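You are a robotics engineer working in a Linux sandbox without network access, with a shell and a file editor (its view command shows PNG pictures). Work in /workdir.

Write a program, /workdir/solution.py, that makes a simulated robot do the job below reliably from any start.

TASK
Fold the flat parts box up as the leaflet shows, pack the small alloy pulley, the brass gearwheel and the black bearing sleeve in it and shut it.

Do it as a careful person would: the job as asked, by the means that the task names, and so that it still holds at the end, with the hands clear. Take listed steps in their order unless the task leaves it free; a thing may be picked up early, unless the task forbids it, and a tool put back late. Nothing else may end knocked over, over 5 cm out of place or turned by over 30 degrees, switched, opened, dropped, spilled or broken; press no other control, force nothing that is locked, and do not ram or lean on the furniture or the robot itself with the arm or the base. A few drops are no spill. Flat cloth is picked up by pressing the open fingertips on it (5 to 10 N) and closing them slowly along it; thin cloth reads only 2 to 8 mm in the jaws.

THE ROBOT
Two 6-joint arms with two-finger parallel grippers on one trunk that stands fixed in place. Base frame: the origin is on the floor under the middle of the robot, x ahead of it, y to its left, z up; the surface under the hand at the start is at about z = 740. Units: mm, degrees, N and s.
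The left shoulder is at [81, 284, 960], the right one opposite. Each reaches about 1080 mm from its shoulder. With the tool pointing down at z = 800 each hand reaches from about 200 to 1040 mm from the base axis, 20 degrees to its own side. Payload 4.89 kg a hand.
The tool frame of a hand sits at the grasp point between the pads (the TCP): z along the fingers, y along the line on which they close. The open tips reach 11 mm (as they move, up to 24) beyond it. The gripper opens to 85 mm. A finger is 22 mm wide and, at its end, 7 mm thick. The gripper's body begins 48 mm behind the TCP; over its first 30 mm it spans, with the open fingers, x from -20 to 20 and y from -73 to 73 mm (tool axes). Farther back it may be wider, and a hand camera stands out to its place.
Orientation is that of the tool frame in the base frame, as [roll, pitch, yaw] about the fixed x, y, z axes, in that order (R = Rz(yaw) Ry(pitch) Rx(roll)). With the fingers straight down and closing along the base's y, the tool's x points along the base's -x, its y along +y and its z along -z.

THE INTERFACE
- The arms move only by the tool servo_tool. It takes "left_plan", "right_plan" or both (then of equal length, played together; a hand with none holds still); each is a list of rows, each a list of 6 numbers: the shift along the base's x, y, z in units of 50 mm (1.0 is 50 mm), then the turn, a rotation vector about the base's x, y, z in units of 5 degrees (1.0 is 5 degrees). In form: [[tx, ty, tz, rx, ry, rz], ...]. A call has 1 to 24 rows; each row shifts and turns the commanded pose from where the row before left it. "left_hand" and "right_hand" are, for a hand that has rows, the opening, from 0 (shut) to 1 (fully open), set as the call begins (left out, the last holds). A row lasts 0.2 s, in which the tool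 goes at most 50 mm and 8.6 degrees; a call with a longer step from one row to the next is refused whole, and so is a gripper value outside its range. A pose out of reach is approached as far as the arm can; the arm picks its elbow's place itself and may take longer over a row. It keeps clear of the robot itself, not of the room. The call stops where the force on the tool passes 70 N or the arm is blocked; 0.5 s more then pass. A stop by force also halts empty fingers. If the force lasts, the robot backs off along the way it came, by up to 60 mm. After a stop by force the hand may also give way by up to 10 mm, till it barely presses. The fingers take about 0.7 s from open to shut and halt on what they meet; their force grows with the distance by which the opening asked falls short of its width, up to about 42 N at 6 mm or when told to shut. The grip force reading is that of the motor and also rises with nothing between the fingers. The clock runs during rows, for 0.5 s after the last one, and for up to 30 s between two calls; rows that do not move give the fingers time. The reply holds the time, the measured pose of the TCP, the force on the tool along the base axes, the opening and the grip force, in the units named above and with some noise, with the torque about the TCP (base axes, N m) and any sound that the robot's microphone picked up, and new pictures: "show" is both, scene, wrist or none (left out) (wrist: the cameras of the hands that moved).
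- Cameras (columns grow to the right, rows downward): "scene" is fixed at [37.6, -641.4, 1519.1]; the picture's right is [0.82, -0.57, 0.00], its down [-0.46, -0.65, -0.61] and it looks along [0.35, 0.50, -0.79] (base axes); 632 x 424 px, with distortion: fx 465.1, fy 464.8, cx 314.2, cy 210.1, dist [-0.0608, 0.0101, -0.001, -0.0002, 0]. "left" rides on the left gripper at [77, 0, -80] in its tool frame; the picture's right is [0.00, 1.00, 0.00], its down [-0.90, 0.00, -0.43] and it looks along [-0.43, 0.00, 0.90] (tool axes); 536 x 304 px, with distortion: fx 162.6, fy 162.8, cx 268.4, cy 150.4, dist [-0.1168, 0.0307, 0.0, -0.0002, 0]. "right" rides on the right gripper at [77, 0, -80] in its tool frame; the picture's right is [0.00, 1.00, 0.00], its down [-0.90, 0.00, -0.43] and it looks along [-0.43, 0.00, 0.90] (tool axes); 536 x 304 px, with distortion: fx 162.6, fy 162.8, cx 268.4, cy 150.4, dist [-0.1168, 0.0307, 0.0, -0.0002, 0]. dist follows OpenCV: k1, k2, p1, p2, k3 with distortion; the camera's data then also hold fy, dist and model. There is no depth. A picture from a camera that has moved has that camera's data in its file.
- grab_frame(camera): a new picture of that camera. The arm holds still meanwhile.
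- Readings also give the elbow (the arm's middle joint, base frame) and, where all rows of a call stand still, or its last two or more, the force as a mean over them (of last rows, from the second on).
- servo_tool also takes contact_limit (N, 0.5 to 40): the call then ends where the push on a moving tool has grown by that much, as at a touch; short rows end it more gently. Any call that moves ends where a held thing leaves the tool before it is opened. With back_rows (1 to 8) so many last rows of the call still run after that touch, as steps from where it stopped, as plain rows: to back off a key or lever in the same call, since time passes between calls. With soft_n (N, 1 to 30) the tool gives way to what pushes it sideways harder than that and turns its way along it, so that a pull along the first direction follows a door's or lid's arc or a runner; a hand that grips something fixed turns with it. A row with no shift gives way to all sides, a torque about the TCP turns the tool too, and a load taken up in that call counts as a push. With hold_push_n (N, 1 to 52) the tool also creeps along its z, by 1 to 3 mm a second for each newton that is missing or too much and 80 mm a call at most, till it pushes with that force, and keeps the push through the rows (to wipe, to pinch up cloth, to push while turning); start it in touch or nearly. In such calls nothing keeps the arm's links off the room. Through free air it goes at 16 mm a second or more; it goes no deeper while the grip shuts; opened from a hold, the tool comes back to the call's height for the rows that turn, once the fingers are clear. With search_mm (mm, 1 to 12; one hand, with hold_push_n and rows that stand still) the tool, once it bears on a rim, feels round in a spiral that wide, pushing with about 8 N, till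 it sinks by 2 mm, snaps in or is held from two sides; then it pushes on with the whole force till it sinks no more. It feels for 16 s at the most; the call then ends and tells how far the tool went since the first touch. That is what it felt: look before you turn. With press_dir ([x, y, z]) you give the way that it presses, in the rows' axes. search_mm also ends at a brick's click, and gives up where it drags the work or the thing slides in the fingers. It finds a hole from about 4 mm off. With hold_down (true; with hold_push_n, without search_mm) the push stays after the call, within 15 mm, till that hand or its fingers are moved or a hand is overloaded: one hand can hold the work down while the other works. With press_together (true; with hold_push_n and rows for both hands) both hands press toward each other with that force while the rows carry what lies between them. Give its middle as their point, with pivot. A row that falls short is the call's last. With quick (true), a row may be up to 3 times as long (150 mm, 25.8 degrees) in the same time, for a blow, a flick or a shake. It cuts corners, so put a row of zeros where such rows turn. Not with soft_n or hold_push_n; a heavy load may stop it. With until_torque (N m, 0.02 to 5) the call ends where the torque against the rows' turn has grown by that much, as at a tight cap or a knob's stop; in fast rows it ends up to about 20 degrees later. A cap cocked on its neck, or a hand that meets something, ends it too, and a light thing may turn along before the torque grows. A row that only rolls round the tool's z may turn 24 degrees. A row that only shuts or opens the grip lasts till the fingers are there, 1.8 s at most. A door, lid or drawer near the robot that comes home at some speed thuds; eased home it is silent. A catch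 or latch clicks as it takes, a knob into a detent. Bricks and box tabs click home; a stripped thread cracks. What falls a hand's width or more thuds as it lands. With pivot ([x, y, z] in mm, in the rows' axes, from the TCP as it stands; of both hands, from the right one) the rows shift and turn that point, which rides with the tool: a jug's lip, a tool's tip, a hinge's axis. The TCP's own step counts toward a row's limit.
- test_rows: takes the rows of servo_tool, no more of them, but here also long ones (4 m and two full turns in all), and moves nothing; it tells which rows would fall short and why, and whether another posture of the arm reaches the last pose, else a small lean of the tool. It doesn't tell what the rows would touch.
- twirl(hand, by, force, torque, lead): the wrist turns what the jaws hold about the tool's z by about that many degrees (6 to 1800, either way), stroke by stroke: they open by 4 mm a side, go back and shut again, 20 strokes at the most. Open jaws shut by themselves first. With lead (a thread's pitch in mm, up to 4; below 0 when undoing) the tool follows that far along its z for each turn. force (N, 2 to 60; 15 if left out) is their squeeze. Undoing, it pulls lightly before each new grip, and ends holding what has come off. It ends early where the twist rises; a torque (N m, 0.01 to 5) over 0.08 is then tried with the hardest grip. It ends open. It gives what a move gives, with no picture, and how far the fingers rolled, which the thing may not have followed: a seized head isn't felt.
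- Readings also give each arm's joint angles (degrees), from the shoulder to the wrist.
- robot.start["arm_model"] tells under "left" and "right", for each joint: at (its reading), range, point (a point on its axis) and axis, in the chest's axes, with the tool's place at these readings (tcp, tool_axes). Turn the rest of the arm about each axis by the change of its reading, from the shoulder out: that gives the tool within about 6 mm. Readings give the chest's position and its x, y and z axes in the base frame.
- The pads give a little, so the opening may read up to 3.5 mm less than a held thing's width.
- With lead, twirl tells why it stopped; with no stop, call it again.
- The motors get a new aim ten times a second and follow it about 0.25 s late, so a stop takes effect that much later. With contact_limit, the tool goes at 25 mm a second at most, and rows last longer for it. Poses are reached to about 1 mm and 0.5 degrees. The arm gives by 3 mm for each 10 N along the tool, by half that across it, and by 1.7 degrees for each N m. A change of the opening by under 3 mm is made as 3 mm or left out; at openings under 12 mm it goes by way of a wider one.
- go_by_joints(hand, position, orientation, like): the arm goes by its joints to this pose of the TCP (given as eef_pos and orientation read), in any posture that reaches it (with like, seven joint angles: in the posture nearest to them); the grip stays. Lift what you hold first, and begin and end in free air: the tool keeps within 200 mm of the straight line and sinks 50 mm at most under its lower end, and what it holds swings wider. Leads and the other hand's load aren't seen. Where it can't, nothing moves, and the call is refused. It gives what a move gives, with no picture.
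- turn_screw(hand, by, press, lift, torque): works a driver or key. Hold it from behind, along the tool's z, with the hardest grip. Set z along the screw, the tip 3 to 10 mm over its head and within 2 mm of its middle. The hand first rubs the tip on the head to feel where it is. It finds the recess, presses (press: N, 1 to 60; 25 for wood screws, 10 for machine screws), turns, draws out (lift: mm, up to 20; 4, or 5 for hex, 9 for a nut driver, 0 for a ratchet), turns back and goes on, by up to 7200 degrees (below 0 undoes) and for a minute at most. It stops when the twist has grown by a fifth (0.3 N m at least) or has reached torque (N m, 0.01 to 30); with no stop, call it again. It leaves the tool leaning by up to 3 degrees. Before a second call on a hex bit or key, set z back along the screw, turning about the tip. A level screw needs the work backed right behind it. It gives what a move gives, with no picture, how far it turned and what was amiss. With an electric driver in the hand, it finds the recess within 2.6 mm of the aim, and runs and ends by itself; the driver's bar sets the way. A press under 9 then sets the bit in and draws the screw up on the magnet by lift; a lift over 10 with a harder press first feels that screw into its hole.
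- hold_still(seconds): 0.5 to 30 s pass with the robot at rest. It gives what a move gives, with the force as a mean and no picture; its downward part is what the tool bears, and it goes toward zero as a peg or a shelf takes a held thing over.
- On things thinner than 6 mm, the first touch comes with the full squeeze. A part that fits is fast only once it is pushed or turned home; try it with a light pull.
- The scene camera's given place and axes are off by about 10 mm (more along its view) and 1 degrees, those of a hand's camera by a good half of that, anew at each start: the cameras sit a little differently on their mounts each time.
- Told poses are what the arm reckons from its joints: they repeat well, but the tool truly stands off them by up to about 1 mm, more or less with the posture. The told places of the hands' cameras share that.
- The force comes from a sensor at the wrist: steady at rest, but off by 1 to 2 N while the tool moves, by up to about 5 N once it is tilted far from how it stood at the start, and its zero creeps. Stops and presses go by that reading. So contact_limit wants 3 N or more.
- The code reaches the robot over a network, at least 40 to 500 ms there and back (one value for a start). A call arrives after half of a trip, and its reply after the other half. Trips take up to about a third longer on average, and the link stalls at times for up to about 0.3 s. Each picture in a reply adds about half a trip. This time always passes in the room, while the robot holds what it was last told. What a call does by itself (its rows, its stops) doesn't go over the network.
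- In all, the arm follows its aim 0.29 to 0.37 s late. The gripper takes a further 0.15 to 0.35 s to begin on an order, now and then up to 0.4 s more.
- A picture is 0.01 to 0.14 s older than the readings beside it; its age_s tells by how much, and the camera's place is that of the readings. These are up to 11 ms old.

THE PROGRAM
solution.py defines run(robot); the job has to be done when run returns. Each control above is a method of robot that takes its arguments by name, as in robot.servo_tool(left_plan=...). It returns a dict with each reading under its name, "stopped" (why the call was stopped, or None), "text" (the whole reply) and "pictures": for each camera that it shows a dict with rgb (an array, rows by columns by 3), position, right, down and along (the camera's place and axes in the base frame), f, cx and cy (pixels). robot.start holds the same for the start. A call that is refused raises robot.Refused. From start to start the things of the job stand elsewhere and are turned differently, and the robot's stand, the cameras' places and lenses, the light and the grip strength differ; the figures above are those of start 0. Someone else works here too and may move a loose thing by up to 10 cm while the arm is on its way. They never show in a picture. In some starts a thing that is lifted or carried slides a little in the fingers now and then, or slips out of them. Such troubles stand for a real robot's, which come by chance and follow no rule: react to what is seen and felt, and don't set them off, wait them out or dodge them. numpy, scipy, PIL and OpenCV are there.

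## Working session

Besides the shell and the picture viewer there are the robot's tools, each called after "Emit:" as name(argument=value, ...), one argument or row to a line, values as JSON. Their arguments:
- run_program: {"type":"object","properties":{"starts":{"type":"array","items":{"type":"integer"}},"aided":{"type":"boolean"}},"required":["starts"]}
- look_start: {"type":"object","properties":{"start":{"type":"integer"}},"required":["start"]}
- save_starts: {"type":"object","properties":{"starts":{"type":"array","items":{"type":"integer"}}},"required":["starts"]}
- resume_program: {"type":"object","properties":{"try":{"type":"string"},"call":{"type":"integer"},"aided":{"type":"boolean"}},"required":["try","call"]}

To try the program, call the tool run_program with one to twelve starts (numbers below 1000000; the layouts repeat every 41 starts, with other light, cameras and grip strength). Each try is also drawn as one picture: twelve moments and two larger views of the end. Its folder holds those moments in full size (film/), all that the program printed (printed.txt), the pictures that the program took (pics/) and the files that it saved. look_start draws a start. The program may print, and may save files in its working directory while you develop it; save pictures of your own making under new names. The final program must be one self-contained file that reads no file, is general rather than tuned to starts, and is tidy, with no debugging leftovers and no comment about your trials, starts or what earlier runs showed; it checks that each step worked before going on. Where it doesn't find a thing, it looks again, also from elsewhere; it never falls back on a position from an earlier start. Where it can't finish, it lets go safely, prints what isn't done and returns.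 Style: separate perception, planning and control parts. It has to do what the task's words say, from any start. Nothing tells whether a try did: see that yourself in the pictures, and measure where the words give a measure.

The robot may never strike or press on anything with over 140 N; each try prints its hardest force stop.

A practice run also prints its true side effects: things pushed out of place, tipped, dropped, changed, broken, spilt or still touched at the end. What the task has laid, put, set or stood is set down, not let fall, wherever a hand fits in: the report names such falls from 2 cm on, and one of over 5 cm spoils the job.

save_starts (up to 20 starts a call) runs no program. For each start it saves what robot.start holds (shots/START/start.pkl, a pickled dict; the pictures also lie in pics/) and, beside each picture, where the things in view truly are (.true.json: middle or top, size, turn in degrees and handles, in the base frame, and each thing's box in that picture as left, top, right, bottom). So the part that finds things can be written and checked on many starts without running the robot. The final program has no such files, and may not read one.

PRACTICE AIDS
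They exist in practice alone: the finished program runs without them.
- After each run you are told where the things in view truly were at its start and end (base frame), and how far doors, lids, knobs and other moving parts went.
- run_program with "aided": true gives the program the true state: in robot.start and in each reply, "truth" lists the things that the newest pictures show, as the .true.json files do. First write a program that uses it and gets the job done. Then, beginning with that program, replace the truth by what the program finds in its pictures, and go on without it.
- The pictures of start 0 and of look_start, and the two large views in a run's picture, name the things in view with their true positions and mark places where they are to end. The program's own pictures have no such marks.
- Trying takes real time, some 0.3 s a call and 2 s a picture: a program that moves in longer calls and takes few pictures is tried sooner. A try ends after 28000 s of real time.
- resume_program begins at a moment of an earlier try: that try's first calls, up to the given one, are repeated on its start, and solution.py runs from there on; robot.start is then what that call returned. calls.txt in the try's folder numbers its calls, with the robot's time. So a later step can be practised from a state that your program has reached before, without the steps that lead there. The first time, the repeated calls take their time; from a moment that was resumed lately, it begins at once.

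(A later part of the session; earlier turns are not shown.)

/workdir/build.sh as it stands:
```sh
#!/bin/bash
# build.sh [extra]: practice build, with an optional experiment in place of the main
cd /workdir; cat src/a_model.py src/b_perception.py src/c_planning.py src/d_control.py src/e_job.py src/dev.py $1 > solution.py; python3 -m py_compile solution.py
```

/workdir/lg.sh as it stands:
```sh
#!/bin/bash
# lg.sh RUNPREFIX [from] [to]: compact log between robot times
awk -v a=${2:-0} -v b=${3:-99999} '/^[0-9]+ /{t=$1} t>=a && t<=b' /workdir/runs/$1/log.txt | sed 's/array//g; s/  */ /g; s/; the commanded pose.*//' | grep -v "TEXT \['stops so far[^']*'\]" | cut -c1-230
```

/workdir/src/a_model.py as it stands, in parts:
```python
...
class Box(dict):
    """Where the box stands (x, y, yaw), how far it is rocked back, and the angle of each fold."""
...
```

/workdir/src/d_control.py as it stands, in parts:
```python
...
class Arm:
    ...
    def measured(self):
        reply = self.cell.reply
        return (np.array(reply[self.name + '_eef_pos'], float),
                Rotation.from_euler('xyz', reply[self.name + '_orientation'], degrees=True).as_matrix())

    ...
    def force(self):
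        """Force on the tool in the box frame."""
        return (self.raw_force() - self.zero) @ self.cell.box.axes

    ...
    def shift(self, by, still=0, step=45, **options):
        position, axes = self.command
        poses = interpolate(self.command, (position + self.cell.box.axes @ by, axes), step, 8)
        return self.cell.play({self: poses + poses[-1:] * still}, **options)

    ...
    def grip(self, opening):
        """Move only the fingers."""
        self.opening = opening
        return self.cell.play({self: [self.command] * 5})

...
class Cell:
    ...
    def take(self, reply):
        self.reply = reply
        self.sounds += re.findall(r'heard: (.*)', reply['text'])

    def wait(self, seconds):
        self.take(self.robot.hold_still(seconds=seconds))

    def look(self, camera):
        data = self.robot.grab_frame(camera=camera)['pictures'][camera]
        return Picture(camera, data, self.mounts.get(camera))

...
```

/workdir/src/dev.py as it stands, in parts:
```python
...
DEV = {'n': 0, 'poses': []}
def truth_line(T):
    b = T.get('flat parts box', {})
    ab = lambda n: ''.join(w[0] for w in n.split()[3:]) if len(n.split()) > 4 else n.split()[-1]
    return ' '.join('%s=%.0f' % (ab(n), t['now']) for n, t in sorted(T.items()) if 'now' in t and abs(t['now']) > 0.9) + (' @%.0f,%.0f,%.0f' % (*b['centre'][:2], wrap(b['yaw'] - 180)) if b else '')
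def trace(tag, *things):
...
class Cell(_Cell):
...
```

```bash
cd /workdir && cp -r src bak/src_060; for s in 38 19; do echo == $s; ./lg.sh 060_start$s | grep -v "left the tool" | awk '/wall up/{f=1} f' | cut -c1-130 | head -34; done
```

```text
== 38
245 wall up l tip [-0.5 75.3 79.2] F [-0.6 1.2 1.5] op 0.0
246 bend l tip [-0.3 70.4 71.6] F [0.3 0.4 6.4] op 0.0
248 bend l tip [-0.4 67. 61.9] F [-0.8 -0.4 8.7] op 0.0
249 bend l tip [-0.4 67.1 57.3] F [-0.4 1.6 10. ] op 0.0
250 bend l tip [-0.2 65.7 52.1] F [-0. -1.8 9.1] op 0.0
252 bend l tip [-0.6 66.2 49.2] F [-0.7 -3.9 11.8] op 0.0
253 bend l tip [-0.4 65.3 47.7] F [-1.1 -5. 15.7] op 0.0
254 bend l tip [-0.2 64.9 46.7] F [-1.7 -6.7 18.6] op 0.0
267 close l tip [-0.2 90.1 35.2] F [-1. 1.7 1.5] op 43.8
269 close l tip [ 0.2 90.5 33.4] F [-1.4 0.7 2.3] op 34.6
271 close l tip [ 0.9 89.5 31.2] F [-3.1 -2.1 3.5] op 27.3
273 close l tip [ 0.5 86.9 31.1] F [-3.5 -9.8 6.1] op 19.2
275 close l tip [ 0.6 87.1 27.3] F [ -3.6 -12.2 4.2] op 13.3
281 leaned l tip [ 1.2 81.8 32.3] F [-2.5 -1.8 5.7] op 11.9
282 press l tip [ 0.8 81.8 29.3] F [-3.2 -0.3 7. ] op 11.9
284 press l tip [ 0.9 82. 27.9] F [-4.4 -2. 9.1] op 11.5
285 press l tip [ 0.9 82.2 26.9] F [-4.4 1. 14.8] op 11.5
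287 press l tip [ 1.5 82. 25.6] F [-7. 2.5 20.9] op 11.5
291 press l tip [ 1.6 83.4 25.4] F [-5.8 2.4 21.3] op 9.1
292 press l tip [ 1.6 83.4 25.3] F [-6.5 6.1 29.7] op 9.1
294 press l tip [ 1.5 83.3 25.3] F [-8.1 7.3 38.3] op 9.1
295 press l tip [ 1.6 83.3 25.2] F [-9.6 8.6 46.8] op 9.1
297 press l tip [ 1.7 83.2 25.2] F [-11.1 9.8 55.2] op 9.1
298 press l tip [ 1.8 83.2 25.1] F [-11.8 10.3 58.5] op 9.1
300 press l tip [ 1.8 83.1 24.7] F [-12.3 10.7 61.2] op 9.1
317 look x=426.1 y=-258.8 yaw=0.3 front wall=62.9 agree 0.56 n 66 
 TRUE fw=52 iw=77 lbe=-35 lfe=86 ls=88 rbe=-34 rfe=86 rs=88 wt=40 @426,-270,0
326 close l tip [ 0. 89.7 35.1] F [-1.3 0.8 -0.7] op 43.8
328 close l tip [-0.1 89.2 35.6] F [-1.3 -1.3 4.5] op 35.3
330 close l tip [ 0.2 86.4 41.5] F [-7.3 -6.1 22.1] op 30.4
332 close l tip [ 0.1 85.4 45.2] F [ -6.8 -14.8 32.7] op 29.0
347 wall up l tip [-0.9 75.2 78.2] F [-3.8 -0.9 -1.3] op 0.0
348 bend l tip [-0.4 71.6 68.9] F [-3.4 -0.5 -0.5] op 0.0
350 bend l tip [-0.5 68.2 57.6] F [-4.3 -1.1 -0.8] op 0.0
== 19
289 wall up l tip [ 0.5 74. 79.4] F [0.4 1.1 2.4] op 0.0
291 bend l tip [ 0.7 69.6 71.9] F [-0.3 0.6 6.9] op 0.0
292 bend l tip [ 0.6 66.6 61.4] F [-0.1 -0. 8.1] op 0.0
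294 bend l tip [ 0.8 66.3 57.2] F [-0.5 1.8 10.2] op 0.0
295 bend l tip [ 1.1 64.9 51.5] F [0.3 0. 8.7] op 0.0
296 bend l tip [ 0.9 65.3 48.5] F [ 0.1 -1.7 10.5] op 0.0
298 bend l tip [ 0.9 64.8 47.5] F [-0.5 -3.4 15.2] op 0.0
299 bend l tip [ 0.9 64.5 46.6] F [-0.6 -5.8 19.4] op 0.0
312 close l tip [-0.1 88.9 35.6] F [-0.6 1.5 1.3] op 43.2
314 close l tip [ 0.2 89. 33.3] F [-1.1 1.3 2.1] op 35.1
316 close l tip [ 1. 87.5 32.8] F [-1.1 1. 8.7] op 25.5
318 close l tip [ 0.8 87.7 30.9] F [-2.6 -1.6 10.9] op 19.2
320 close l tip [ 0.7 88. 27.4] F [-1.7 -4.9 7.6] op 14.0
326 leaned l tip [ 0.9 82.1 31.9] F [-0.8 -2.2 1.7] op 12.5
328 press l tip [ 0.4 82.5 29.4] F [-1.6 -2.4 3.5] op 12.0
329 press l tip [ 1. 82.1 27.3] F [-3.3 -0.9 8.2] op 12.0
331 press l tip [ 1.2 82.2 26.6] F [-1.8 1.2 14. ] op 12.5
332 press l tip [ 1.3 82.1 25.5] F [-3.2 2.5 20.1] op 12.5
336 press l tip [ 1.4 83.8 25.1] F [-4.9 5.3 20.3] op 9.1
338 press l tip [ 1.4 83.8 25.1] F [-5.7 7. 28.5] op 9.1
340 press l tip [ 1.5 83.8 25.1] F [-7.4 8.5 37.4] op 9.1
341 press l tip [ 1.5 83.7 25.1] F [-8.9 9.9 45.9] op 9.1
343 press l tip [ 1.6 83.7 25. ] F [-10.4 11.1 54.9] op 9.1
344 press l tip [ 1.7 83.7 24.9] F [-8.6 9.5 57.1] op 9.1
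346 press l tip [ 1.6 83.6 24.7] F [-9.5 10.1 62.6] op 9.1
362 look x=435.1 y=-234.3 yaw=4.2 front wall=68.4 agree 0.80 n 154 
 TRUE fw=52 iw=74 lbe=-36 lfe=86 ls=88 rbe=-37 rfe=86 rs=88 wt=41 @436,-250,4
372 close l tip [-0.1 89.1 34.6] F [-0.9 1.7 -0.4] op 43.7
374 close l tip [ 1. 88.5 37.2] F [-1.8 2.1 8.9] op 35.9
376 close l tip [ 0.6 85.9 43.8] F [-6.3 -4.6 27.9] op 31.7
378 close l tip [ 0.8 85.2 48.4] F [-7.9 -9.8 40.8] op 31.2
393 wall up l tip [ 1. 74.6 78.4] F [-2.7 2.5 1.1] op 0.0
394 bend l tip [ 0.7 70.2 68.1] F [-2.3 2.6 1.8] op 0.0
396 bend l tip [ 0.8 67.6 56.9] F [-2.3 2.3 1.8] op 0.0
```

```bash
cd /workdir && for s in 6 22 32 39; do echo == $s; ./lg.sh 060_start$s | tail -14 | cut -c1-200; python3 chk.py 060_start$s; done
```

```text
== 6
626 look x=482.2 y=-259.1 yaw=-0.1 far wing=104.9 agree 0.82 n 66 
 TRUE bw=32 iw=101 lbe=86 llw=96 ls=89 rbe=84 rlw=97 rs=89 wt=78 @482,-272,0
634 table r tip [ 0.2 -356.1 -0.1] F [-2.3 0. 5.3] op 70.7
638 edge r tip [ 0.3 -347.2 0.6] F [-0.6 -9.2 0.3] op 71.6
644 top r tip [ 0.5 -332.1 33.3] F [-0.5 -9.1 5.3] op 72.1
652 over r tip [ 0.3 -293.7 32.5] F [-0.8 -2.4 0.7] op 0.0
664 look x=482.6 y=-259.9 yaw=-0.2 tuck=121.9 agree 0.88 n 77 
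 TRUE bw=32 iw=101 lbe=86 llw=96 ls=89 lf=68 rbe=84 rlw=97 rs=89 wt=78 @482,-272,0
 TEXT ['right hand out of reach, approached as far as the arm can: row 12 (row 12: the arm would meet the other arm; short by 10.0 mm and 8.0 degrees)']
Stopped: the right arm cannot reach that far. Not done: folding the lid's wings and tuck; packing the pulley, the gearwheel and the sleeve; shutting the lid.
 TEXT ['right hand out of reach, approached as far as the arm can: row 2 (row 2: the arm would meet the other arm; short by 33.0 mm and 0.0 degrees)']
The right hand could not be taken clear: the right arm cannot reach that far.
 TEXT ['left hand out of reach, approached as far as the arm can: row 1 (row 1: the arm would meet the other arm; short by 10.0 mm and 0.0 degrees)']
The left hand could not be taken clear: the left arm cannot reach that far.
t663 arms -31 w2/w2; t667 arms 14 w3/link; t668 arms -36 palm/palm
== 22
521 edge r tip [ 130.9 -265.1 -0. ] F [8.3 0.9 1.2] op 85.3
528 top r tip [ 116. -265.1 32.8] F [11. 3.4 5.2] op 85.5
536 over r tip [ 60.5 -268.9 12.9] F [2.5 0.7 3.4] op 0.0
546 look x=473.6 y=-260.2 yaw=-0.8 far wing=97.8 agree 0.66 n 64 
 TRUE bw=32 fw=90 iw=96 lbe=87 llw=97 ls=89 rbe=85 rlw=97 rs=90 wt=83 @475,-273,-1
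555 table r tip [ 0.1 -355.1 -0.1] F [-0.5 0.2 5.6] op 70.7
559 edge r tip [ 0.2 -346.5 1.2] F [-0. -8.4 0.2] op 72.0
566 top r tip [ 0.5 -331.3 33.3] F [-0.5 -9. 5.3] op 72.8
574 over r tip [ 0.4 -291.7 32.3] F [-0. -2.3 0.6] op 0.0
586 look x=472.5 y=-261.6 yaw=-0.7 tuck=114.2 agree 0.64 n 67 
 TRUE bw=32 fw=90 iw=97 lbe=87 llw=97 ls=89 lf=69 rbe=85 rlw=97 rs=90 wt=83 @474,-272,-1
595 tuck pinched r tip [ 1.1 -294.4 15.9] F [ 0.2 -1.5 2.1] op 0.0
 TEXT ['left hand out of reach, approached as far as the arm can: row 1 (row 1: the arm would meet the other arm; short by 24.0 mm and 0.0 degrees)']
Stopped: the left arm cannot reach that far. Not done: folding the lid's wings and tuck; packing the pulley, the gearwheel and the sleeve; shutting the lid.
t475 rrng 11 ; t477 rrng 10 ; t480 rrng 11 ; t492 rrng 12 ; t494 rrng 11 ; t586 arms -1 palm/link; t592 arms 4 w2/w2; t594 arms -2 w2/w2; t596 arms -32 palm/w2; t597 arms 12 w2/w2
== 32
455 table r tip [ 141.2 -265.5 0.2] F [ 0.2 -0.4 4.5] op 85.7
459 edge r tip [ 130.9 -264.7 0.3] F [6. 1.3 2.4] op 85.7
465 top r tip [ 116. -264.8 32.6] F [10.8 1.4 4.7] op 85.7
472 over r tip [ 60.4 -269.1 13.3] F [2.7 0.9 3.9] op 0.0
482 look x=419.6 y=-255.6 yaw=7.5 far wing=97.5 agree 0.68 n 69 
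 TRUE bw=31 iw=100 lbe=86 llw=96 ls=89 rbe=83 rlw=97 rs=89 wt=79 @422,-268,7
489 table r tip [ 0.5 -356.1 0.2] F [ 0.2 -0.2 5.7] op 70.7
493 edge r tip [ 0.5 -347.6 0.9] F [ 0.1 -9.4 0.2] op 71.7
499 top r tip [ 0.3 -332.3 33.6] F [-0.8 -8.4 4.8] op 71.7
506 over r tip [ 0.1 -294.6 32.4] F [ 1. -2.1 0.6] op 0.0
518 look x=420.1 y=-257.2 yaw=7.5 tuck=116.8 agree 0.75 n 85 
 TRUE bw=31 iw=100 lbe=86 llw=96 ls=89 lf=67 rbe=83 rlw=97 rs=89 wt=79 @422,-268,7
 TEXT ['right hand out of reach, approached as far as the arm can: row 14 (row 14: the arm would meet the other arm; short by 13.0 mm and 0.0 degrees)', 'stops so far: 1, the hardest at 86 N', 'stoppe
Stopped: stopped in row 15 (right hand): the force on the tool passed its limit at 86 N (the readings are from after the stop) (hand on the other arm)
t417 rrng 9 ; t419 rrng 9 ; t420 rrng 9 ; t421 rrng 9 ; t424 rrng 11 ; t426 rrng 11 ; t431 rrng 10 ; t433 rrng 10 ; t453 arms 22 w2/w1; t455 arms 22 w2/w1; t456 arms 18 w2/w1; t458 arms 18 w2/w1; t460 arms 20 w2/w1; t517 arms -19 w2/w2
== 39
 TRUE fw=90 iw=93 lbe=-37 lfe=90 ls=89 rbe=-35 rfe=90 rs=89 wt=86 @425,-244,0
341 look x=425.1 y=-244.2 yaw=-0.4 agree 0.86 n 146 
 TRUE fw=90 iw=93 lbe=86 lfe=90 ls=89 rbe=-35 rfe=90 rs=89 wt=86 @425,-244,0
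354 look x=424.9 y=-243.8 yaw=-0.3 agree 0.88 n 134 
 TRUE fw=90 iw=93 lbe=86 lfe=90 ls=89 rbe=84 rfe=90 rs=89 wt=86 @425,-244,0
370 pinch r tip [ 0.3 83.3 22.5] F [-0.4 -0.4 0.8] op 9.6
375 tipped r tip [ 0.2 -111.3 171.8] F [-0.8 -1.7 6.4] op 9.6
390 look x=423.2 y=-243.0 yaw=-0.3 back wall=31.7 agree 0.89 n 231 
 TRUE bw=33 iw=96 lbe=86 ls=89 lid=-1 rbe=84 rs=89 wt=84 @423,-244,0
418 held l tip [ -0.5 -215.7 6.8] F [-0.7 1.8 43.5] op 0.0
420 look x=423.5 y=-244.8 yaw=-0.4 rock=31.4 agree 0.99 n 104 
 TRUE bw=32 iw=96 lbe=86 ls=89 rbe=84 rs=89 wt=84 @423,-257,0
 TEXT ["right hand out of reach, approached as far as the arm can: row 2 (row 2: the arm would meet the robot's body; short by 35.0 mm and 0.0 degrees)"]
Stopped: the right arm cannot reach that far. Not done: folding the lid's wings and tuck; packing the pulley, the gearwheel and the sleeve; shutting the lid.
t421 rrng 3 ; t421 rself -12 
```

```bash
cd /workdir && for s in 6 32 39 22; do echo == $s; ./lg.sh 060_start$s | grep -v "left the tool" | awk '/leaned/{f=1} /pinch r/{f=0} f' | grep -E "press|heard|TRUE" | tail -n +5 | head -10 | cut -c1-100; done; awk '$2>280 && $2<301' runs/060_start38/calls.txt | tr '\n' ';'; grep fold_front_ears runs/060_start38/marks.txt | cut -c1-200
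```

```text
== 6
410 press l tip [ 0.5 82.9 24.8] F [-3.5 1.3 17. ] op 9.2
412 press l tip [ 0.5 82.9 24.8] F [-5.1 2.2 24.6] op 9.2
414 press l tip [ 0.5 82.8 24.8] F [-6.4 3. 32.8] op 9.2
415 press l tip [ 0.5 82.8 24.8] F [-7.6 3.8 40.5] op 9.2
417 press l tip [ 0.6 82.8 24.7] F [-8.6 4.5 46.4] op 9.2
419 press l tip [ 0.6 82.7 24.6] F [-9.9 5.3 54. ] op 9.2
420 press l tip [ 0.8 82.9 24.3] F [-10.5 5.5 59. ] op 9.2
 TEXT ['heard: click, click']
422 press l tip [ 0.7 82.7 23.6] F [-10.3 5.1 60.8] op 9.7
 TRUE fw=90 iw=98 lbe=-35 lfe=90 ls=89 rbe=-33 rfe=90 rs=89 wt=82 @485,-261,0
== 32
278 press l tip [ 1.2 83.3 24.6] F [-3.6 0.8 17.3] op 9.2
280 press l tip [ 1.2 83.3 24.6] F [-7.1 3.6 26.7] op 9.2
281 press l tip [ 1.3 83.3 24.5] F [-8.7 5. 35.6] op 9.2
283 press l tip [ 1.4 83.2 24.4] F [-8. 4.6 43.6] op 9.2
284 press l tip [ 1.4 83.2 24.3] F [-9.7 5.8 52.4] op 9.2
286 press l tip [ 1.6 83. 24.2] F [-10.8 6.7 58. ] op 9.5
 TEXT ['heard: click, click']
287 press l tip [ 1.9 83.1 23.4] F [-11.2 7. 60. ] op 9.5
 TRUE fw=90 iw=97 lbe=-36 lfe=90 ls=89 rbe=-34 rfe=90 rs=89 wt=82 @423,-257,7
 TRUE fw=90 iw=97 lbe=-36 lfe=90 ls=89 rbe=-34 rfe=90 rs=89 wt=82 @422,-257,7
== 39
284 press l tip [ 0.2 83.3 25.2] F [-1. 0.1 20.7] op 9.2
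286 press l tip [ 0.2 83.4 25.1] F [-2.2 0.7 29.2] op 9.2
287 press l tip [ 0.2 83.3 24.8] F [-4. 1.9 37.6] op 9.2
289 press l tip [ 0.7 83.5 23.9] F [-5.5 3.4 44.2] op 9.2
 TEXT ['heard: click, click']
290 press l tip [ 0.6 83.7 22.9] F [-5.9 4.2 47. ] op 9.6
292 press l tip [ 1.4 83.4 21.3] F [-8.3 6. 53.3] op 9.6
 TRUE fw=90 iw=93 lbe=-37 lfe=90 ls=89 rbe=-35 rfe=90 rs=89 wt=87 @426,-245,0
 TRUE fw=90 iw=93 lbe=-37 lfe=90 ls=89 rbe=-35 rfe=90 rs=89 wt=86 @425,-244,0
 TRUE fw=90 iw=93 lbe=86 lfe=90 ls=89 rbe=-35 rfe=90 rs=89 wt=86 @425,-244,0
== 22
315 press l tip [ 1.5 83. 25.3] F [-3.8 0.1 19.3] op 9.1
317 press l tip [ 1.6 83. 25.3] F [-7.3 3.2 27.7] op 9.1
319 press l tip [ 1.7 83. 25.3] F [-8.8 4.2 35.8] op 9.1
321 press l tip [ 1.7 83. 24.9] F [-9.8 4.6 43.1] op 9.1
 TEXT ['heard: click, click']
323 press l tip [ 1.6 82.9 24.1] F [-10.5 4.9 49.3] op 9.6
325 press l tip [ 1.9 82.7 23.2] F [-12.2 6.1 55.6] op 9.6
 TRUE fw=90 iw=93 lbe=-37 lfe=90 ls=89 rbe=-33 rfe=90 rs=89 wt=86 @478,-259,-2
 TRUE fw=90 iw=93 lbe=-37 lfe=90 ls=89 rbe=-33 rfe=90 rs=89 wt=86 @477,-259,-2
 TRUE fw=90 iw=93 lbe=88 lfe=90 ls=89 rbe=-33 rfe=90 rs=89 wt=86 @477,-259,-2
130 280.6 s servo_tool;131 282.1 s servo_tool;132 283.6 s servo_tool;133 285.2 s servo_tool;134 286.7 s servo_tool;135 288.6 s servo_tool;136 290.8 s servo_tool;137 292.3 s servo_tool;138 293.9 s servo_tool;139 295.4 s servo_tool;140 297.0 s servo_tool;141 298.5 s servo_tool;142 300.1 s servo_tool;{'step': 'fold_front_ears', 't': 215.2, 'box': {'x': 426.2508995336108, 'y': -268.8989030162386, 'yaw': 0.40896757869678996, 'near front ear': 85.0, 'near back ear': -32.0, 'near side': 88.57097765379
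```

```bash
cd /workdir && ls runs/060_start39/ | head -20; ./lg.sh 060_start39 0 140 | grep -E "survey|workplace"; python3 - <<'EOF'
import cv2,numpy as np,glob
ims=[]
for s in (39,38,32,19):
    f=sorted(glob.glob('runs/060_start%d/map*.png'%s))[-1]; ims.append(cv2.resize(cv2.imread(f),None,fx=1.4,fy=1.4,interpolation=cv2.INTER_NEAREST))
cv2.imwrite('v/maps.png',np.vstack([np.hstack(ims[:2]),np.hstack(ims[2:])]))
EOF
```

```text
calls.txt
film
film.png
log.txt
map1.png
map2.png
marks.txt
pics
poses.pkl
printed.txt
solution.py
30 survey x=403.1 y=-144.1 yaw=7.0 agree 0.96 n 1332 [-1.6 -2. 6.3 -0. -0.1 -0.6] [2.4 2.1 2.1 0.3 0.2 0.2]
30 workplace [ 425. -260. -1.] 68.1 1.6
90 survey x=424.5 y=-244.9 yaw=0.0 agree 0.98 n 1391 [-1.3 -3. 6.2 -0.2 -0.1 -0.7] [2. 1.7 2. 0.3 0.2 0.2]
90 workplace [ 425. -260. -1.] 2.3 1.6
```

View /workdir/v/maps.png

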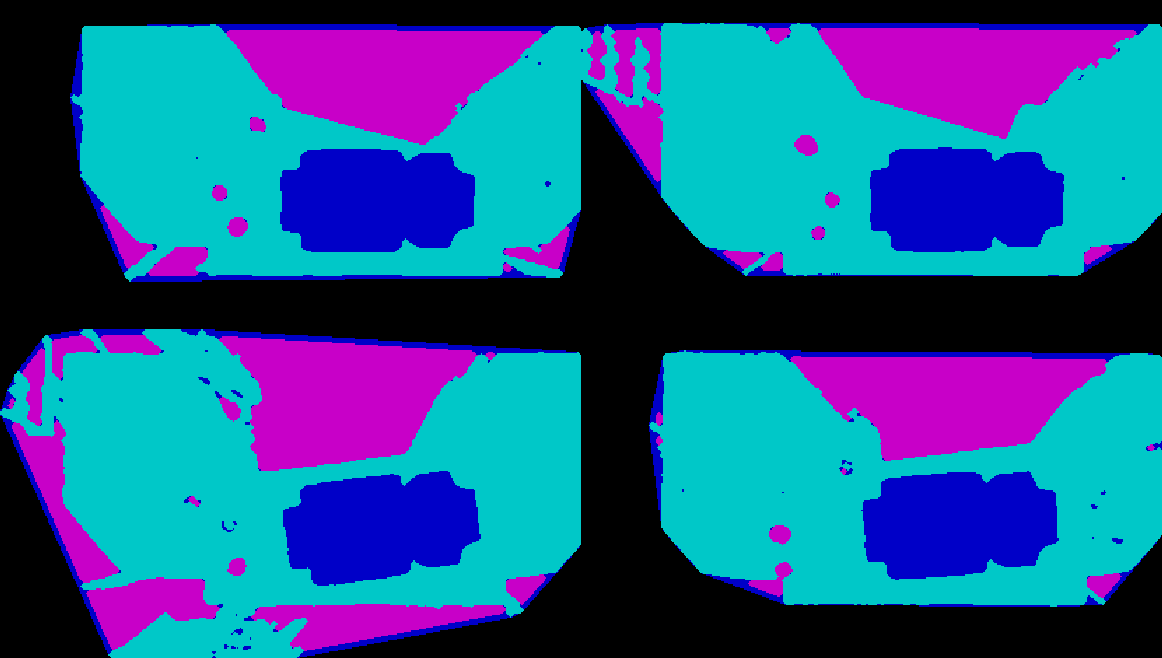

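```bash
cd /workdir && cat > exp/s4.py <<'EOF'
def st(cell,tag):
    cell.look('left'); cell.look('right'); cell.look('scene'); trace(tag,cell.left,' '.join(w for w in truth_line(DEV.pop('truth')).split() if w[:2] in 'fw iw wt'))
def run(robot):
    cell=Cell(robot); cell.box=Box(x=426.25,y=-268.9,yaw=0.41); L,R=cell.left,cell.right
    L.opening=0; R.opening=0; st(cell,'at')
    def hold(op):
        c={'left_plan':[[0]*6]*6,'left_hand':op/85}; cell.take(cell.robot.servo_tool(**c)); st(cell,op)
    hold(11.5)
    for k in range(3):
        L.command=L.measured(); L.opening=11.5; L.shift(-2.5*Z,still=3); st(cell,'down')
EOF
./build.sh exp/s4.py
```

```text
(no output)
```

Emit:
resume_program(
  try="060_start38",
  call=139,
  aided=true,
)

```text
start 38: the program ran to its end; ended at 307 s after 19 calls; force stops 0; side effects: parts box is still touched; parts box front is still touched; parts box roll is still touched; picture: runs/061_start38/film.png
truly, at the start (base frame, mm): flat parts box middle [371.0, -240.0, 741.0], turned 170.0 degrees; small alloy pulley middle [576.0, 106.0, 748.0], turned -147.0 degrees; flat parts box inside top [371.0, -241.0, 743.0], turned 170.0 degrees; brass gearwheel middle [335.0, 79.0, 748.0], turned 53.0 degrees; black bearing sleeve middle [426.0, 40.0, 748.0], turned 110.0 degrees; leaflet middle [750.0, -277.0, 873.0], turned -106.0 degrees; flat parts box left back ear middle [468.0, -371.0, 741.0], turned to 0.0 degrees (shut 90.0, open 0.0); flat parts box left side middle [487.0, -260.0, 741.0], turned to 0.0 degrees (shut 90.0, open 0.0); flat parts box left lid wing middle [439.0, -479.0, 741.0], turned to 0.0 degrees (shut 90.0, open 0.0); flat parts box left front ear middle [506.0, -149.0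, 741.0], turned to -0.0 degrees (shut 90.0, open 0.0); flat parts box back wall middle [352.0, -351.0, 741.0], turned to -0.0 degrees (shut 90.0, open 0.0); flat parts box lid middle [333.0, -458.0, 741.0], turned to 0.0 degrees (shut 90.0, open 0.0); flat parts box front wall middle [390.0, -128.0, 741.0], turned to -0.0 degrees (shut 90.0, open 0.0); flat parts box wall top middle [395.0, -98.0, 741.0], turned to -0.0 degrees (shut 90.0, open 0.0); flat parts box inner wall middle [400.0, -70.0, 741.0], turned to -0.0 degrees (shut 90.0, open 0.0); flat parts box lid flap middle [316.0, -560.0, 741.0], turned to 0.0 degrees (shut 90.0, open 0.0)
truly, at the end (base frame, mm): flat parts box middle [426.0, -269.0, 741.0], turned -179.0 degrees; small alloy pulley middle [576.0, 106.0, 748.0], turned -147.0 degrees; flat parts box inside top [426.0, -271.0, 743.0], turned -179.0 degrees; brass gearwheel middle [335.0, 79.0, 748.0], turned 53.0 degrees; black bearing sleeve middle [426.0, 40.0, 748.0], turned 110.0 degrees; flat parts box inner wall middle [426.0, -190.0, 768.0], turned to 90.2 degrees (shut 90.0, open 0.0); flat parts box front wall middle [425.0, -183.0, 768.0], turned to 90.3 degrees (shut 90.0, open 0.0); flat parts box wall top middle [426.0, -187.0, 794.0], turned to 90.3 degrees (shut 90.0, open 0.0); flat parts box back wall middle [427.0, -383.0, 742.0], turned to 0.3 degrees (shut 90.0, open 0.0); flat parts box left side middle [518.0, -269.0, 768.0], turned to 89.3 degrees (shut 90.0, open 0.0); flat parts box right side middle [334.0, -270.0, 768.0], turned to 89.3 degrees (shut 90.0, open 0.0); flat parts box left back ear middle [536.0, -376.0, 768.0], turned to -34.8 degrees (shut 90.0, open 0.0); flat parts box right back ear middle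 [319.0, -378.0, 768.0], turned to -34.2 degrees (shut 90.0, open 0.0); flat parts box lid middle [428.0, -491.0, 742.0], turned to -0.3 degrees (shut 90.0, open 0.0); flat parts box left lid wing middle [536.0, -493.0, 742.0], turned to -0.0 degrees (shut 90.0, open 0.0); flat parts box right lid wing middle [321.0, -495.0, 742.0], turned to 0.0 degrees (shut 90.0, open 0.0)
truly, parts that move: flat parts box left back ear turns from 90 (shut) to 0 (open) degrees: 0 at the start, -67.9 to 0.1 on the way, -34.8 at the end; flat parts box left side turns from 90 (shut) to 0 (open) degrees: 0 at the start, 0 to 157.8 on the way, 89.3 at the end; flat parts box left lid wing turns from 90 (shut) to 0 (open) degrees: 0 at the start, -0.1 to 0 on the way, -0 at the end; flat parts box left front ear turns from 90 (shut) to 0 (open) degrees: -0 at the start, -68 to 143.7 on the way, 90 at the end; flat parts box back wall turns from 90 (shut) to 0 (open) degrees: -0 at the start, -0 to 0.3 on the way, 0.3 at the end; flat parts box lid turns from 90 (shut) to 0 (open) degrees: 0 at the start, -0.4 to 0 on the way, -0.3 at the end; flat parts box front wall turns from 90 (shut) to 0 (open) degrees: -0 at the start, -0.1 to 90.5 on the way, 90.3 at the end; flat parts box wall top turns from 90 (shut) to 0 (open) degrees: -0 at the start, -0.4 to 90.3 on the way, 90.3 at the end
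295 at l tip [ 1.3 83.1 25.4] F [-5.2  7.8 47.7] op 9.1 fw=90 iw=118 wt=61
299 11.5 l tip [ 2.2 82.6 26. ] F [-0.4 -0.7  6.3] op 12.2 fw=90 iw=121 wt=54
   TEXT ['heard: click, click']
302 down l tip [ 3.1 81.9 20.5] F [-5.9  5.  45.1] op 12.9 fw=90 iw=93 wt=88
304 down l tip [ 3.4 81.2 19.9] F [-5.8  4.3 48. ] op 12.2 fw=90 iw=91 wt=89
306 down l tip [ 4.  81.1 19.1] F [-7.2  5.6 53.6] op 12.2 fw=90 iw=90 wt=90
```

```bash
cd /workdir && cat > exp/s4.py <<'EOF'
def st(cell,tag):
    cell.look('left'); cell.look('right'); trace(tag,cell.left,' '.join(w for w in truth_line(DEV.pop('truth')).split() if w[:2] in 'fw iw wt'))
def run(robot):
    cell=Cell(robot); cell.box=Box(x=426.25,y=-268.9,yaw=0.41); L,R=cell.left,cell.right
    L.opening=12; R.opening=0; st(cell,'at')
    for k in range(14):
        push=L.force()[2]
        if push>52: break
        L.shift(-3*Z,still=3); st(cell,'down')
    cell.wait(3); L.shift(L.force()[2] / 2.7 * Z, step=5, still=2); L.grip(40); L.shift(20*Z,still=5); st(cell,'end')
EOF
./build.sh exp/s4.py
```

```text
(no output)
```

Emit:
resume_program(
  try="060_start38",
  call=131,
  aided=true,
)

```text
start 38: the program ran to its end; ended at 309 s after 32 calls; force stops 0; side effects: parts box is still touched; parts box inner is still touched; picture: runs/062_start38/film.png
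truly, at the start (base frame, mm): flat parts box middle [371.0, -240.0, 741.0], turned 170.0 degrees; small alloy pulley middle [576.0, 106.0, 748.0], turned -147.0 degrees; flat parts box inside top [371.0, -241.0, 743.0], turned 170.0 degrees; brass gearwheel middle [335.0, 79.0, 748.0], turned 53.0 degrees; black bearing sleeve middle [426.0, 40.0, 748.0], turned 110.0 degrees; leaflet middle [750.0, -277.0, 873.0], turned -106.0 degrees; flat parts box left back ear middle [468.0, -371.0, 741.0], turned to 0.0 degrees (shut 90.0, open 0.0); flat parts box left side middle [487.0, -260.0, 741.0], turned to 0.0 degrees (shut 90.0, open 0.0); flat parts box left lid wing middle [439.0, -479.0, 741.0], turned to 0.0 degrees (shut 90.0, open 0.0); flat parts box left front ear middle [506.0, -149.0, 741.0], turned to -0.0 degrees (shut 90.0, open 0.0); flat parts box back wall middle [352.0, -351.0, 741.0], turned to -0.0 degrees (shut 90.0, open 0.0); flat parts box lid middle [333.0, -458.0, 741.0], turned to 0.0 degrees (shut 90.0, open 0.0); flat parts box front wall middle [390.0, -128.0, 741.0], turned to -0.0 degrees (shut 90.0, open 0.0); flat parts box wall top middle [395.0, -98.0, 741.0], turned to -0.0 degrees (shut 90.0, open 0.0); flat parts box inner wall middle [400.0, -70.0, 741.0], turned to -0.0 degrees (shut 90.0, open 0.0); flat parts box lid flap middle [316.0, -560.0, 741.0], turned to 0.0 degrees (shut 90.0, open 0.0)
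truly, at the end (base frame, mm): flat parts box middle [426.0, -269.0, 741.0], turned -180.0 degrees; small alloy pulley middle [576.0, 106.0, 748.0], turned -147.0 degrees; flat parts box inside top [426.0, -271.0, 743.0], turned -180.0 degrees; brass gearwheel middle [335.0, 79.0, 748.0], turned 53.0 degrees; black bearing sleeve middle [426.0, 40.0, 748.0], turned 110.0 degrees; flat parts box wall top middle [426.0, -182.0, 797.0], turned to 46.6 degrees (shut 90.0, open 0.0); flat parts box inner wall middle [426.0, -202.0, 780.0], turned to 93.7 degrees (shut 90.0, open 0.0); flat parts box front wall middle [426.0, -181.0, 768.0], turned to 86.0 degrees (shut 90.0, open 0.0); flat parts box left front ear middle [489.0, -185.0, 769.0], turned to 89.3 degrees (shut 90.0, open 0.0); flat parts box right front ear middle [363.0, -186.0, 769.0], turned to 89.3 degrees (shut 90.0, open 0.0); flat parts box back wall middle [427.0, -383.0, 741.0], turned to 0.3 degrees (shut 90.0, open 0.0); flat parts box left side middle [519.0, -269.0, 768.0], turned to 88.4 degrees (shut 90.0, open 0.0); flat parts box right side middle [334.0, -270.0, 768.0], turned to 88.4 degrees (shut 90.0, open 0.0); flat parts box left back ear middle [536.0, -376.0, 767.0], turned to -34.8 degrees (shut 90.0, open 0.0); flat parts box right back ear middle [318.0, -378.0, 767.0], turned to -34.2 degrees (shut 90.0, open 0.0); flat parts box lid middle [428.0, -491.0, 742.0], turned to -0.3 degrees (shut 90.0, open 0.0)
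truly, parts that move: flat parts box left back ear turns from 90 (shut) to 0 (open) degrees: 0 at the start, -67.9 to 0.1 on the way, -34.8 at the end; flat parts box left side turns from 90 (shut) to 0 (open) degrees: 0 at the start, 0 to 157.8 on the way, 88.4 at the end; flat parts box left lid wing turns from 90 (shut) to 0 (open) degrees: 0 at the start, -0.1 to 0 on the way, -0 at the end; flat parts box left front ear turns from 90 (shut) to 0 (open) degrees: -0 at the start, -68 to 143.7 on the way, 89.3 at the end; flat parts box back wall turns from 90 (shut) to 0 (open) degrees: -0 at the start, -0 to 0.3 on the way, 0.3 at the end; flat parts box lid turns from 90 (shut) to 0 (open) degrees: 0 at the start, -0.4 to 0 on the way, -0.3 at the end; flat parts box front wall turns from 90 (shut) to 0 (open) degrees: -0 at the start, -0.1 to 90.5 on the way, 86 at the end; flat parts box wall top turns from 90 (shut) to 0 (open) degrees: -0 at the start, -0.4 to 70.1 on the way, 46.6 at the end
282 at l tip [ 0.5 81.8 29.5] F [ 1.2 -1.1  8. ] op 11.9 fw=90 iw=122 wt=52
284 down l tip [ 0.7 82.4 27.8] F [-0.1 -2.6 10.1] op 11.5 fw=90 iw=121 wt=54
286 down l tip [ 1.2 82.3 26.8] F [-0.4 -0.1 16.3] op 11.5 fw=90 iw=120 wt=55
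288 down l tip [ 1.2 82.2 25.4] F [-2.9  1.8 22. ] op 11.5 fw=90 iw=116 wt=60
290 down l tip [ 1.8 82.3 24.1] F [-3.9  3.1 27.4] op 11.9 fw=90 iw=107 wt=70
292 down l tip [ 2.2 82.1 23.4] F [-5.4  4.8 32.5] op 11.9 fw=90 iw=107 wt=70
294 down l tip [ 2.5 82.  22.6] F [-5.4  5.  40.9] op 11.9 fw=90 iw=106 wt=70
296 down l tip [ 3.  82.  21.8] F [-7.3  6.5 47.7] op 11.9 fw=90 iw=106 wt=70
298 down l tip [ 3.5 82.  21.1] F [-8.7  8.1 54.3] op 11.9 fw=90 iw=106 wt=70
309 end l tip [ 1.  83.  45.4] F [0.6 0.7 4. ] op 40.9 fw=86 iw=94 wt=47
```

```bash
cd /workdir && head -8 runs/062*/printed.txt | cut -c1-150
```

```text
282 at l tip [ 0.5 81.8 29.5] F [ 1.2 -1.1  8. ] op 11.9 fw=90 iw=122 wt=52
284 down l tip [ 0.7 82.4 27.8] F [-0.1 -2.6 10.1] op 11.5 fw=90 iw=121 wt=54
286 down l tip [ 1.2 82.3 26.8] F [-0.4 -0.1 16.3] op 11.5 fw=90 iw=120 wt=55
288 down l tip [ 1.2 82.2 25.4] F [-2.9  1.8 22. ] op 11.5 fw=90 iw=116 wt=60
290 down l tip [ 1.8 82.3 24.1] F [-3.9  3.1 27.4] op 11.9 fw=90 iw=107 wt=70
292 down l tip [ 2.2 82.1 23.4] F [-5.4  4.8 32.5] op 11.9 fw=90 iw=107 wt=70
294 down l tip [ 2.5 82.  22.6] F [-5.4  5.  40.9] op 11.9 fw=90 iw=106 wt=70
296 down l tip [ 3.  82.  21.8] F [-7.3  6.5 47.7] op 11.9 fw=90 iw=106 wt=70
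```

```bash
cd /workdir && awk '$2>289 && $2<295' runs/062_start38/calls.txt | tr '\n' ';'; cat > exp/s4.py <<'EOF'
def st(cell,tag):
    cell.look('left'); cell.look('right'); trace(tag,cell.left,' '.join(w for w in truth_line(DEV.pop('truth')).split() if w[:2] in 'fw iw wt'))
def run(robot):
    cell=Cell(robot); cell.box=Box(x=426.25,y=-268.9,yaw=0.41); L,R=cell.left,cell.right
    L.opening=12; R.opening=0; st(cell,'at')
    L.grip(0); st(cell,'shut')
    for k in range(14):
        push=L.force()[2]
        if push>48: break
        L.shift(-3*Z,still=3); st(cell,'down')
    L.grip(13); st(cell,'loose'); L.shift(-0.5*Z,still=3); st(cell,'down'); L.shift(-0.5*Z,still=3); st(cell,'down')
    cell.wait(3); L.shift(L.force()[2] / 2.7 * Z, step=5, still=2); L.grip(40); L.shift(20*Z,still=5); st(cell,'end')
EOF
./build.sh exp/s4.py
```

```text
143 290.0 s servo_tool;144 290.1 s grab_frame;145 290.3 s grab_frame;146 291.9 s servo_tool;147 292.1 s grab_frame;148 292.3 s grab_frame;149 293.9 s servo_tool;150 294.1 s grab_frame;151 294.3 s grab_frame;
```

Emit:
resume_program(
  try="062_start38",
  call=146,
  aided=true,
)

```text
start 38: the program ran to its end; ended at 317 s after 26 calls; force stops 0; side effects: parts box is still touched; parts box inner is still touched; picture: runs/063_start38/film.png
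truly, at the start (base frame, mm): flat parts box middle [371.0, -240.0, 741.0], turned 170.0 degrees; small alloy pulley middle [576.0, 106.0, 748.0], turned -147.0 degrees; flat parts box inside top [371.0, -241.0, 743.0], turned 170.0 degrees; brass gearwheel middle [335.0, 79.0, 748.0], turned 53.0 degrees; black bearing sleeve middle [426.0, 40.0, 748.0], turned 110.0 degrees; leaflet middle [750.0, -277.0, 873.0], turned -106.0 degrees; flat parts box left back ear middle [468.0, -371.0, 741.0], turned to 0.0 degrees (shut 90.0, open 0.0); flat parts box left side middle [487.0, -260.0, 741.0], turned to 0.0 degrees (shut 90.0, open 0.0); flat parts box left lid wing middle [439.0, -479.0, 741.0], turned to 0.0 degrees (shut 90.0, open 0.0); flat parts box left front ear middle [506.0, -149.0, 741.0], turned to -0.0 degrees (shut 90.0, open 0.0); flat parts box back wall middle [352.0, -351.0, 741.0], turned to -0.0 degrees (shut 90.0, open 0.0); flat parts box lid middle [333.0, -458.0, 741.0], turned to 0.0 degrees (shut 90.0, open 0.0); flat parts box front wall middle [390.0, -128.0, 741.0], turned to -0.0 degrees (shut 90.0, open 0.0); flat parts box wall top middle [395.0, -98.0, 741.0], turned to -0.0 degrees (shut 90.0, open 0.0); flat parts box inner wall middle [400.0, -70.0, 741.0], turned to -0.0 degrees (shut 90.0, open 0.0); flat parts box lid flap middle [316.0, -560.0, 741.0], turned to 0.0 degrees (shut 90.0, open 0.0)
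truly, at the end (base frame, mm): flat parts box middle [426.0, -270.0, 741.0], turned -180.0 degrees; small alloy pulley middle [576.0, 106.0, 748.0], turned -147.0 degrees; flat parts box inside top [426.0, -271.0, 743.0], turned -180.0 degrees; brass gearwheel middle [335.0, 79.0, 748.0], turned 53.0 degrees; black bearing sleeve middle [426.0, 40.0, 748.0], turned 110.0 degrees; flat parts box wall top middle [426.0, -182.0, 797.0], turned to 46.9 degrees (shut 90.0, open 0.0); flat parts box inner wall middle [426.0, -202.0, 780.0], turned to 94.6 degrees (shut 90.0, open 0.0); flat parts box front wall middle [426.0, -181.0, 768.0], turned to 86.2 degrees (shut 90.0, open 0.0); flat parts box left front ear middle [489.0, -186.0, 769.0], turned to 89.3 degrees (shut 90.0, open 0.0); flat parts box right front ear middle [363.0, -186.0, 769.0], turned to 89.3 degrees (shut 90.0, open 0.0); flat parts box back wall middle [427.0, -383.0, 742.0], turned to 0.3 degrees (shut 90.0, open 0.0); flat parts box left side middle [519.0, -269.0, 768.0], turned to 88.4 degrees (shut 90.0, open 0.0); flat parts box right side middle [334.0, -270.0, 768.0], turned to 88.4 degrees (shut 90.0, open 0.0); flat parts box left back ear middle [536.0, -376.0, 767.0], turned to -34.8 degrees (shut 90.0, open 0.0); flat parts box right back ear middle [318.0, -378.0, 767.0], turned to -34.2 degrees (shut 90.0, open 0.0); flat parts box lid middle [428.0, -491.0, 742.0], turned to -0.3 degrees (shut 90.0, open 0.0)
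truly, parts that move: flat parts box left back ear turns from 90 (shut) to 0 (open) degrees: 0 at the start, -34.8 to 0 on the way, -34.8 at the end; flat parts box left side turns from 90 (shut) to 0 (open) degrees: 0 at the start, 0 to 88.4 on the way, 88.4 at the end; flat parts box left lid wing turns from 90 (shut) to 0 (open) degrees: 0 at the start, 0 to 0 on the way, -0 at the end; flat parts box left front ear turns from 90 (shut) to 0 (open) degrees: -0 at the start, -0 to 89.3 on the way, 89.3 at the end; flat parts box back wall turns from 90 (shut) to 0 (open) degrees: -0 at the start, -0 to 0.3 on the way, 0.3 at the end; flat parts box lid turns from 90 (shut) to 0 (open) degrees: 0 at the start, -0.3 to 0 on the way, -0.3 at the end; flat parts box front wall turns from 90 (shut) to 0 (open) degrees: -0 at the start, -0 to 90.5 on the way, 86.2 at the end; flat parts box wall top turns from 90 (shut) to 0 (open) degrees: -0 at the start, -0 to 71.1 on the way, 46.9 at the end
292 at l tip [ 1.8 81.9 23.6] F [-5.4  4.8 32.5] op 11.9 fw=90 iw=107 wt=70
295 shut l tip [ 2.1 83.6 23.3] F [-4.2  6.3 33.8] op 9.4 fw=90 iw=110 wt=70
296 down l tip [ 2.1 83.5 23.2] F [-5.9  8.4 42.5] op 9.1 fw=90 iw=110 wt=70
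298 down l tip [ 2.2 83.5 23.2] F [-7.5  9.6 51. ] op 9.1 fw=90 iw=109 wt=71
302 loose l tip [ 2.7 83.3 23.5] F [-2.7  2.9  7.2] op 13.3 fw=90 iw=109 wt=67
304 down l tip [ 3.5 81.3 21.3] F [-8.2  7.2 46.7] op 13.3 fw=90 iw=107 wt=69
306 down l tip [ 3.8 81.1 21.2] F [-7.9  7.1 47.6] op 13.3 fw=90 iw=107 wt=69
317 end l tip [ 1.2 83.2 44.7] F [ 1.  -0.5  3.8] op 40.2 fw=86 iw=95 wt=47
```

```bash
cd /workdir && cat > exp/s4.py <<'EOF'
def st(cell,tag):
    cell.look('left'); cell.look('right'); trace(tag,cell.left,cell.reply['left_finger_force'],cell.reply['left_moment'],' '.join(w for w in truth_line(DEV.pop('truth')).split() if w[:2] in 'fw iw wt'))
def run(robot):
    cell=Cell(robot); cell.box=Box(x=426.25,y=-268.9,yaw=0.41); L,R=cell.left,cell.right
    L.opening=12; R.opening=0; st(cell,'at')
    L.grip(8.8); st(cell,'shut')
    for k in range(14):
        push=L.force()[2]
        if push>58: break
        L.shift(-2.5*Z,still=3); st(cell,'down')
    cell.wait(3); L.shift(L.force()[2] / 2.7 * Z, step=5, still=2); L.grip(40); L.shift(20*Z,still=5); st(cell,'end')
EOF
./build.sh exp/s4.py; awk '$2>285 && $2<289' runs/062_start38/calls.txt | tr '\n' ';'
```

```text
137 286.0 s servo_tool;138 286.1 s grab_frame;139 286.4 s grab_frame;140 288.0 s servo_tool;141 288.1 s grab_frame;142 288.4 s grab_frame;
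```

Emit:
resume_program(
  try="062_start38",
  call=140,
  aided=true,
)

```text
start 38: the program ran to its end; ended at 323 s after 43 calls; force stops 0; side effects: parts box is still touched; picture: runs/064_start38/film.png
truly, at the start (base frame, mm): flat parts box middle [371.0, -240.0, 741.0], turned 170.0 degrees; small alloy pulley middle [576.0, 106.0, 748.0], turned -147.0 degrees; flat parts box inside top [371.0, -241.0, 743.0], turned 170.0 degrees; brass gearwheel middle [335.0, 79.0, 748.0], turned 53.0 degrees; black bearing sleeve middle [426.0, 40.0, 748.0], turned 110.0 degrees; leaflet middle [750.0, -277.0, 873.0], turned -106.0 degrees; flat parts box left back ear middle [468.0, -371.0, 741.0], turned to 0.0 degrees (shut 90.0, open 0.0); flat parts box left side middle [487.0, -260.0, 741.0], turned to 0.0 degrees (shut 90.0, open 0.0); flat parts box left lid wing middle [439.0, -479.0, 741.0], turned to 0.0 degrees (shut 90.0, open 0.0); flat parts box left front ear middle [506.0, -149.0, 741.0], turned to -0.0 degrees (shut 90.0, open 0.0); flat parts box back wall middle [352.0, -351.0, 741.0], turned to -0.0 degrees (shut 90.0, open 0.0); flat parts box lid middle [333.0, -458.0, 741.0], turned to 0.0 degrees (shut 90.0, open 0.0); flat parts box front wall middle [390.0, -128.0, 741.0], turned to -0.0 degrees (shut 90.0, open 0.0); flat parts box wall top middle [395.0, -98.0, 741.0], turned to -0.0 degrees (shut 90.0, open 0.0); flat parts box inner wall middle [400.0, -70.0, 741.0], turned to -0.0 degrees (shut 90.0, open 0.0); flat parts box lid flap middle [316.0, -560.0, 741.0], turned to 0.0 degrees (shut 90.0, open 0.0)
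truly, at the end (base frame, mm): flat parts box middle [430.0, -273.0, 741.0], turned -178.0 degrees; small alloy pulley middle [576.0, 106.0, 748.0], turned -147.0 degrees; flat parts box inside top [430.0, -274.0, 743.0], turned -178.0 degrees; brass gearwheel middle [335.0, 79.0, 748.0], turned 53.0 degrees; black bearing sleeve middle [426.0, 40.0, 748.0], turned 110.0 degrees; flat parts box wall top middle [427.0, -189.0, 795.0], turned to 90.1 degrees (shut 90.0, open 0.0); flat parts box inner wall middle [427.0, -193.0, 768.0], turned to 89.2 degrees (shut 90.0, open 0.0); flat parts box back wall middle [434.0, -386.0, 741.0], turned to 0.0 degrees (shut 90.0, open 0.0); flat parts box right side middle [338.0, -276.0, 768.0], turned to 89.4 degrees (shut 90.0, open 0.0); flat parts box left side middle [522.0, -269.0, 768.0], turned to 89.4 degrees (shut 90.0, open 0.0); flat parts box right back ear middle [326.0, -384.0, 768.0], turned to -34.2 degrees (shut 90.0, open 0.0); flat parts box left back ear middle [542.0, -376.0, 768.0], turned to -34.7 degrees (shut 90.0, open 0.0); flat parts box lid middle [438.0, -494.0, 741.0], turned to -0.0 degrees (shut 90.0, open 0.0); flat parts box right lid wing middle [331.0, -501.0, 742.0], turned to 0.0 degrees (shut 90.0, open 0.0); flat parts box left lid wing middle [546.0, -493.0, 741.0], turned to 0.0 degrees (shut 90.0, open 0.0); flat parts box lid flap middle [442.0, -597.0, 742.0], turned to 0.0 degrees (shut 90.0, open 0.0)
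truly, parts that move: flat parts box left back ear turns from 90 (shut) to 0 (open) degrees: 0 at the start, -34.8 to 0 on the way, -34.7 at the end; flat parts box left side turns from 90 (shut) to 0 (open) degrees: 0 at the start, 0 to 89.4 on the way, 89.4 at the end; flat parts box left lid wing turns from 90 (shut) to 0 (open) degrees: 0 at the start, 0 to 0 on the way, 0 at the end; flat parts box left front ear turns from 90 (shut) to 0 (open) degrees: -0 at the start, -0 to -0 on the way, -0 at the end; flat parts box back wall turns from 90 (shut) to 0 (open) degrees: -0 at the start, -0 to 0.3 on the way, 0 at the end; flat parts box lid turns from 90 (shut) to 0 (open) degrees: 0 at the start, -0.3 to 0 on the way, -0 at the end; flat parts box front wall turns from 90 (shut) to 0 (open) degrees: -0 at the start, -0 to 90.5 on the way, 89.5 at the end; flat parts box wall top turns from 90 (shut) to 0 (open) degrees: -0 at the start, -0 to 91.4 on the way, 90.1 at the end
288 at l tip [ 1.2 82.1 25.7] F [-2.9  1.8 22. ] op 11.5 1.4 [-0.12, -1.22, 0.06] fw=90 iw=116 wt=60
290 shut l tip [ 1.2 82.7 25.5] F [-2.1  1.3 22.3] op 10.1 4.3 [0.02, -1.24, -0.23] fw=90 iw=117 wt=61
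292 down l tip [ 1.4 82.7 25.1] F [-2.8  1.9 27.4] op 10.1 4.6 [0.05, -1.25, -0.24] fw=90 iw=114 wt=64
294 down l tip [ 1.9 83.  23.8] F [-4.3  3.  31.6] op 10.5 5.6 [0.0, -1.38, -0.22] fw=90 iw=109 wt=69
296 down l tip [ 2.3 83.  23.2] F [-6.1  4.9 37.4] op 10.5 5.9 [-0.01, -1.67, -0.19] fw=90 iw=109 wt=69
   TEXT ['stopped in row 4 (left hand): the held thing left the tool; the commanded pose is now the measured one']
299 down l tip [ 3.1 82.2 22.4] F [-5.1  7.  27.2] op 10.1 5.2 [0.0, -1.38, -0.17] fw=90 iw=104 wt=75
   TEXT ['heard: click, click', 'stopped in row 3 (left hand): the held thing left the tool; the commanded pose is now the measured one']
302 down l tip [ 2.9 81.6 21.9] F [-5.5  6.9 31.6] op 10.1 4.8 [0.06, -1.6, -0.15] fw=90 iw=100 wt=80
304 down l tip [ 3.6 81.1 20.7] F [-6.2  7.7 38.2] op 10.1 5.2 [0.12, -1.68, -0.17] fw=90 iw=96 wt=85
306 down l tip [ 4.1 80.8 20. ] F [-6.5  6.8 42.9] op 10.1 5.3 [0.12, -1.92, -0.1] fw=90 iw=95 wt=86
308 down l tip [ 4.6 80.5 19.3] F [-8.4  8.9 48.3] op 10.1 4.6 [0.1, -2.27, -0.02] fw=90 iw=92 wt=88
310 down l tip [ 5.1 80.3 18.6] F [-8.4  6.6 52.7] op 9.4 4.7 [0.13, -2.5, -0.05] fw=90 iw=91 wt=90
312 down l tip [ 5.7 79.8 17.7] F [-9.2 10.8 58.1] op 9.4 4.6 [0.06, -2.68, 0.08] fw=90 iw=90 wt=90
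323 end l tip [ 3.1 81.5 42.1] F [0.4 1.2 3.7] op 40.2 0.0 [-0.14, -0.42, 0.05] iw=89 wt=90
```

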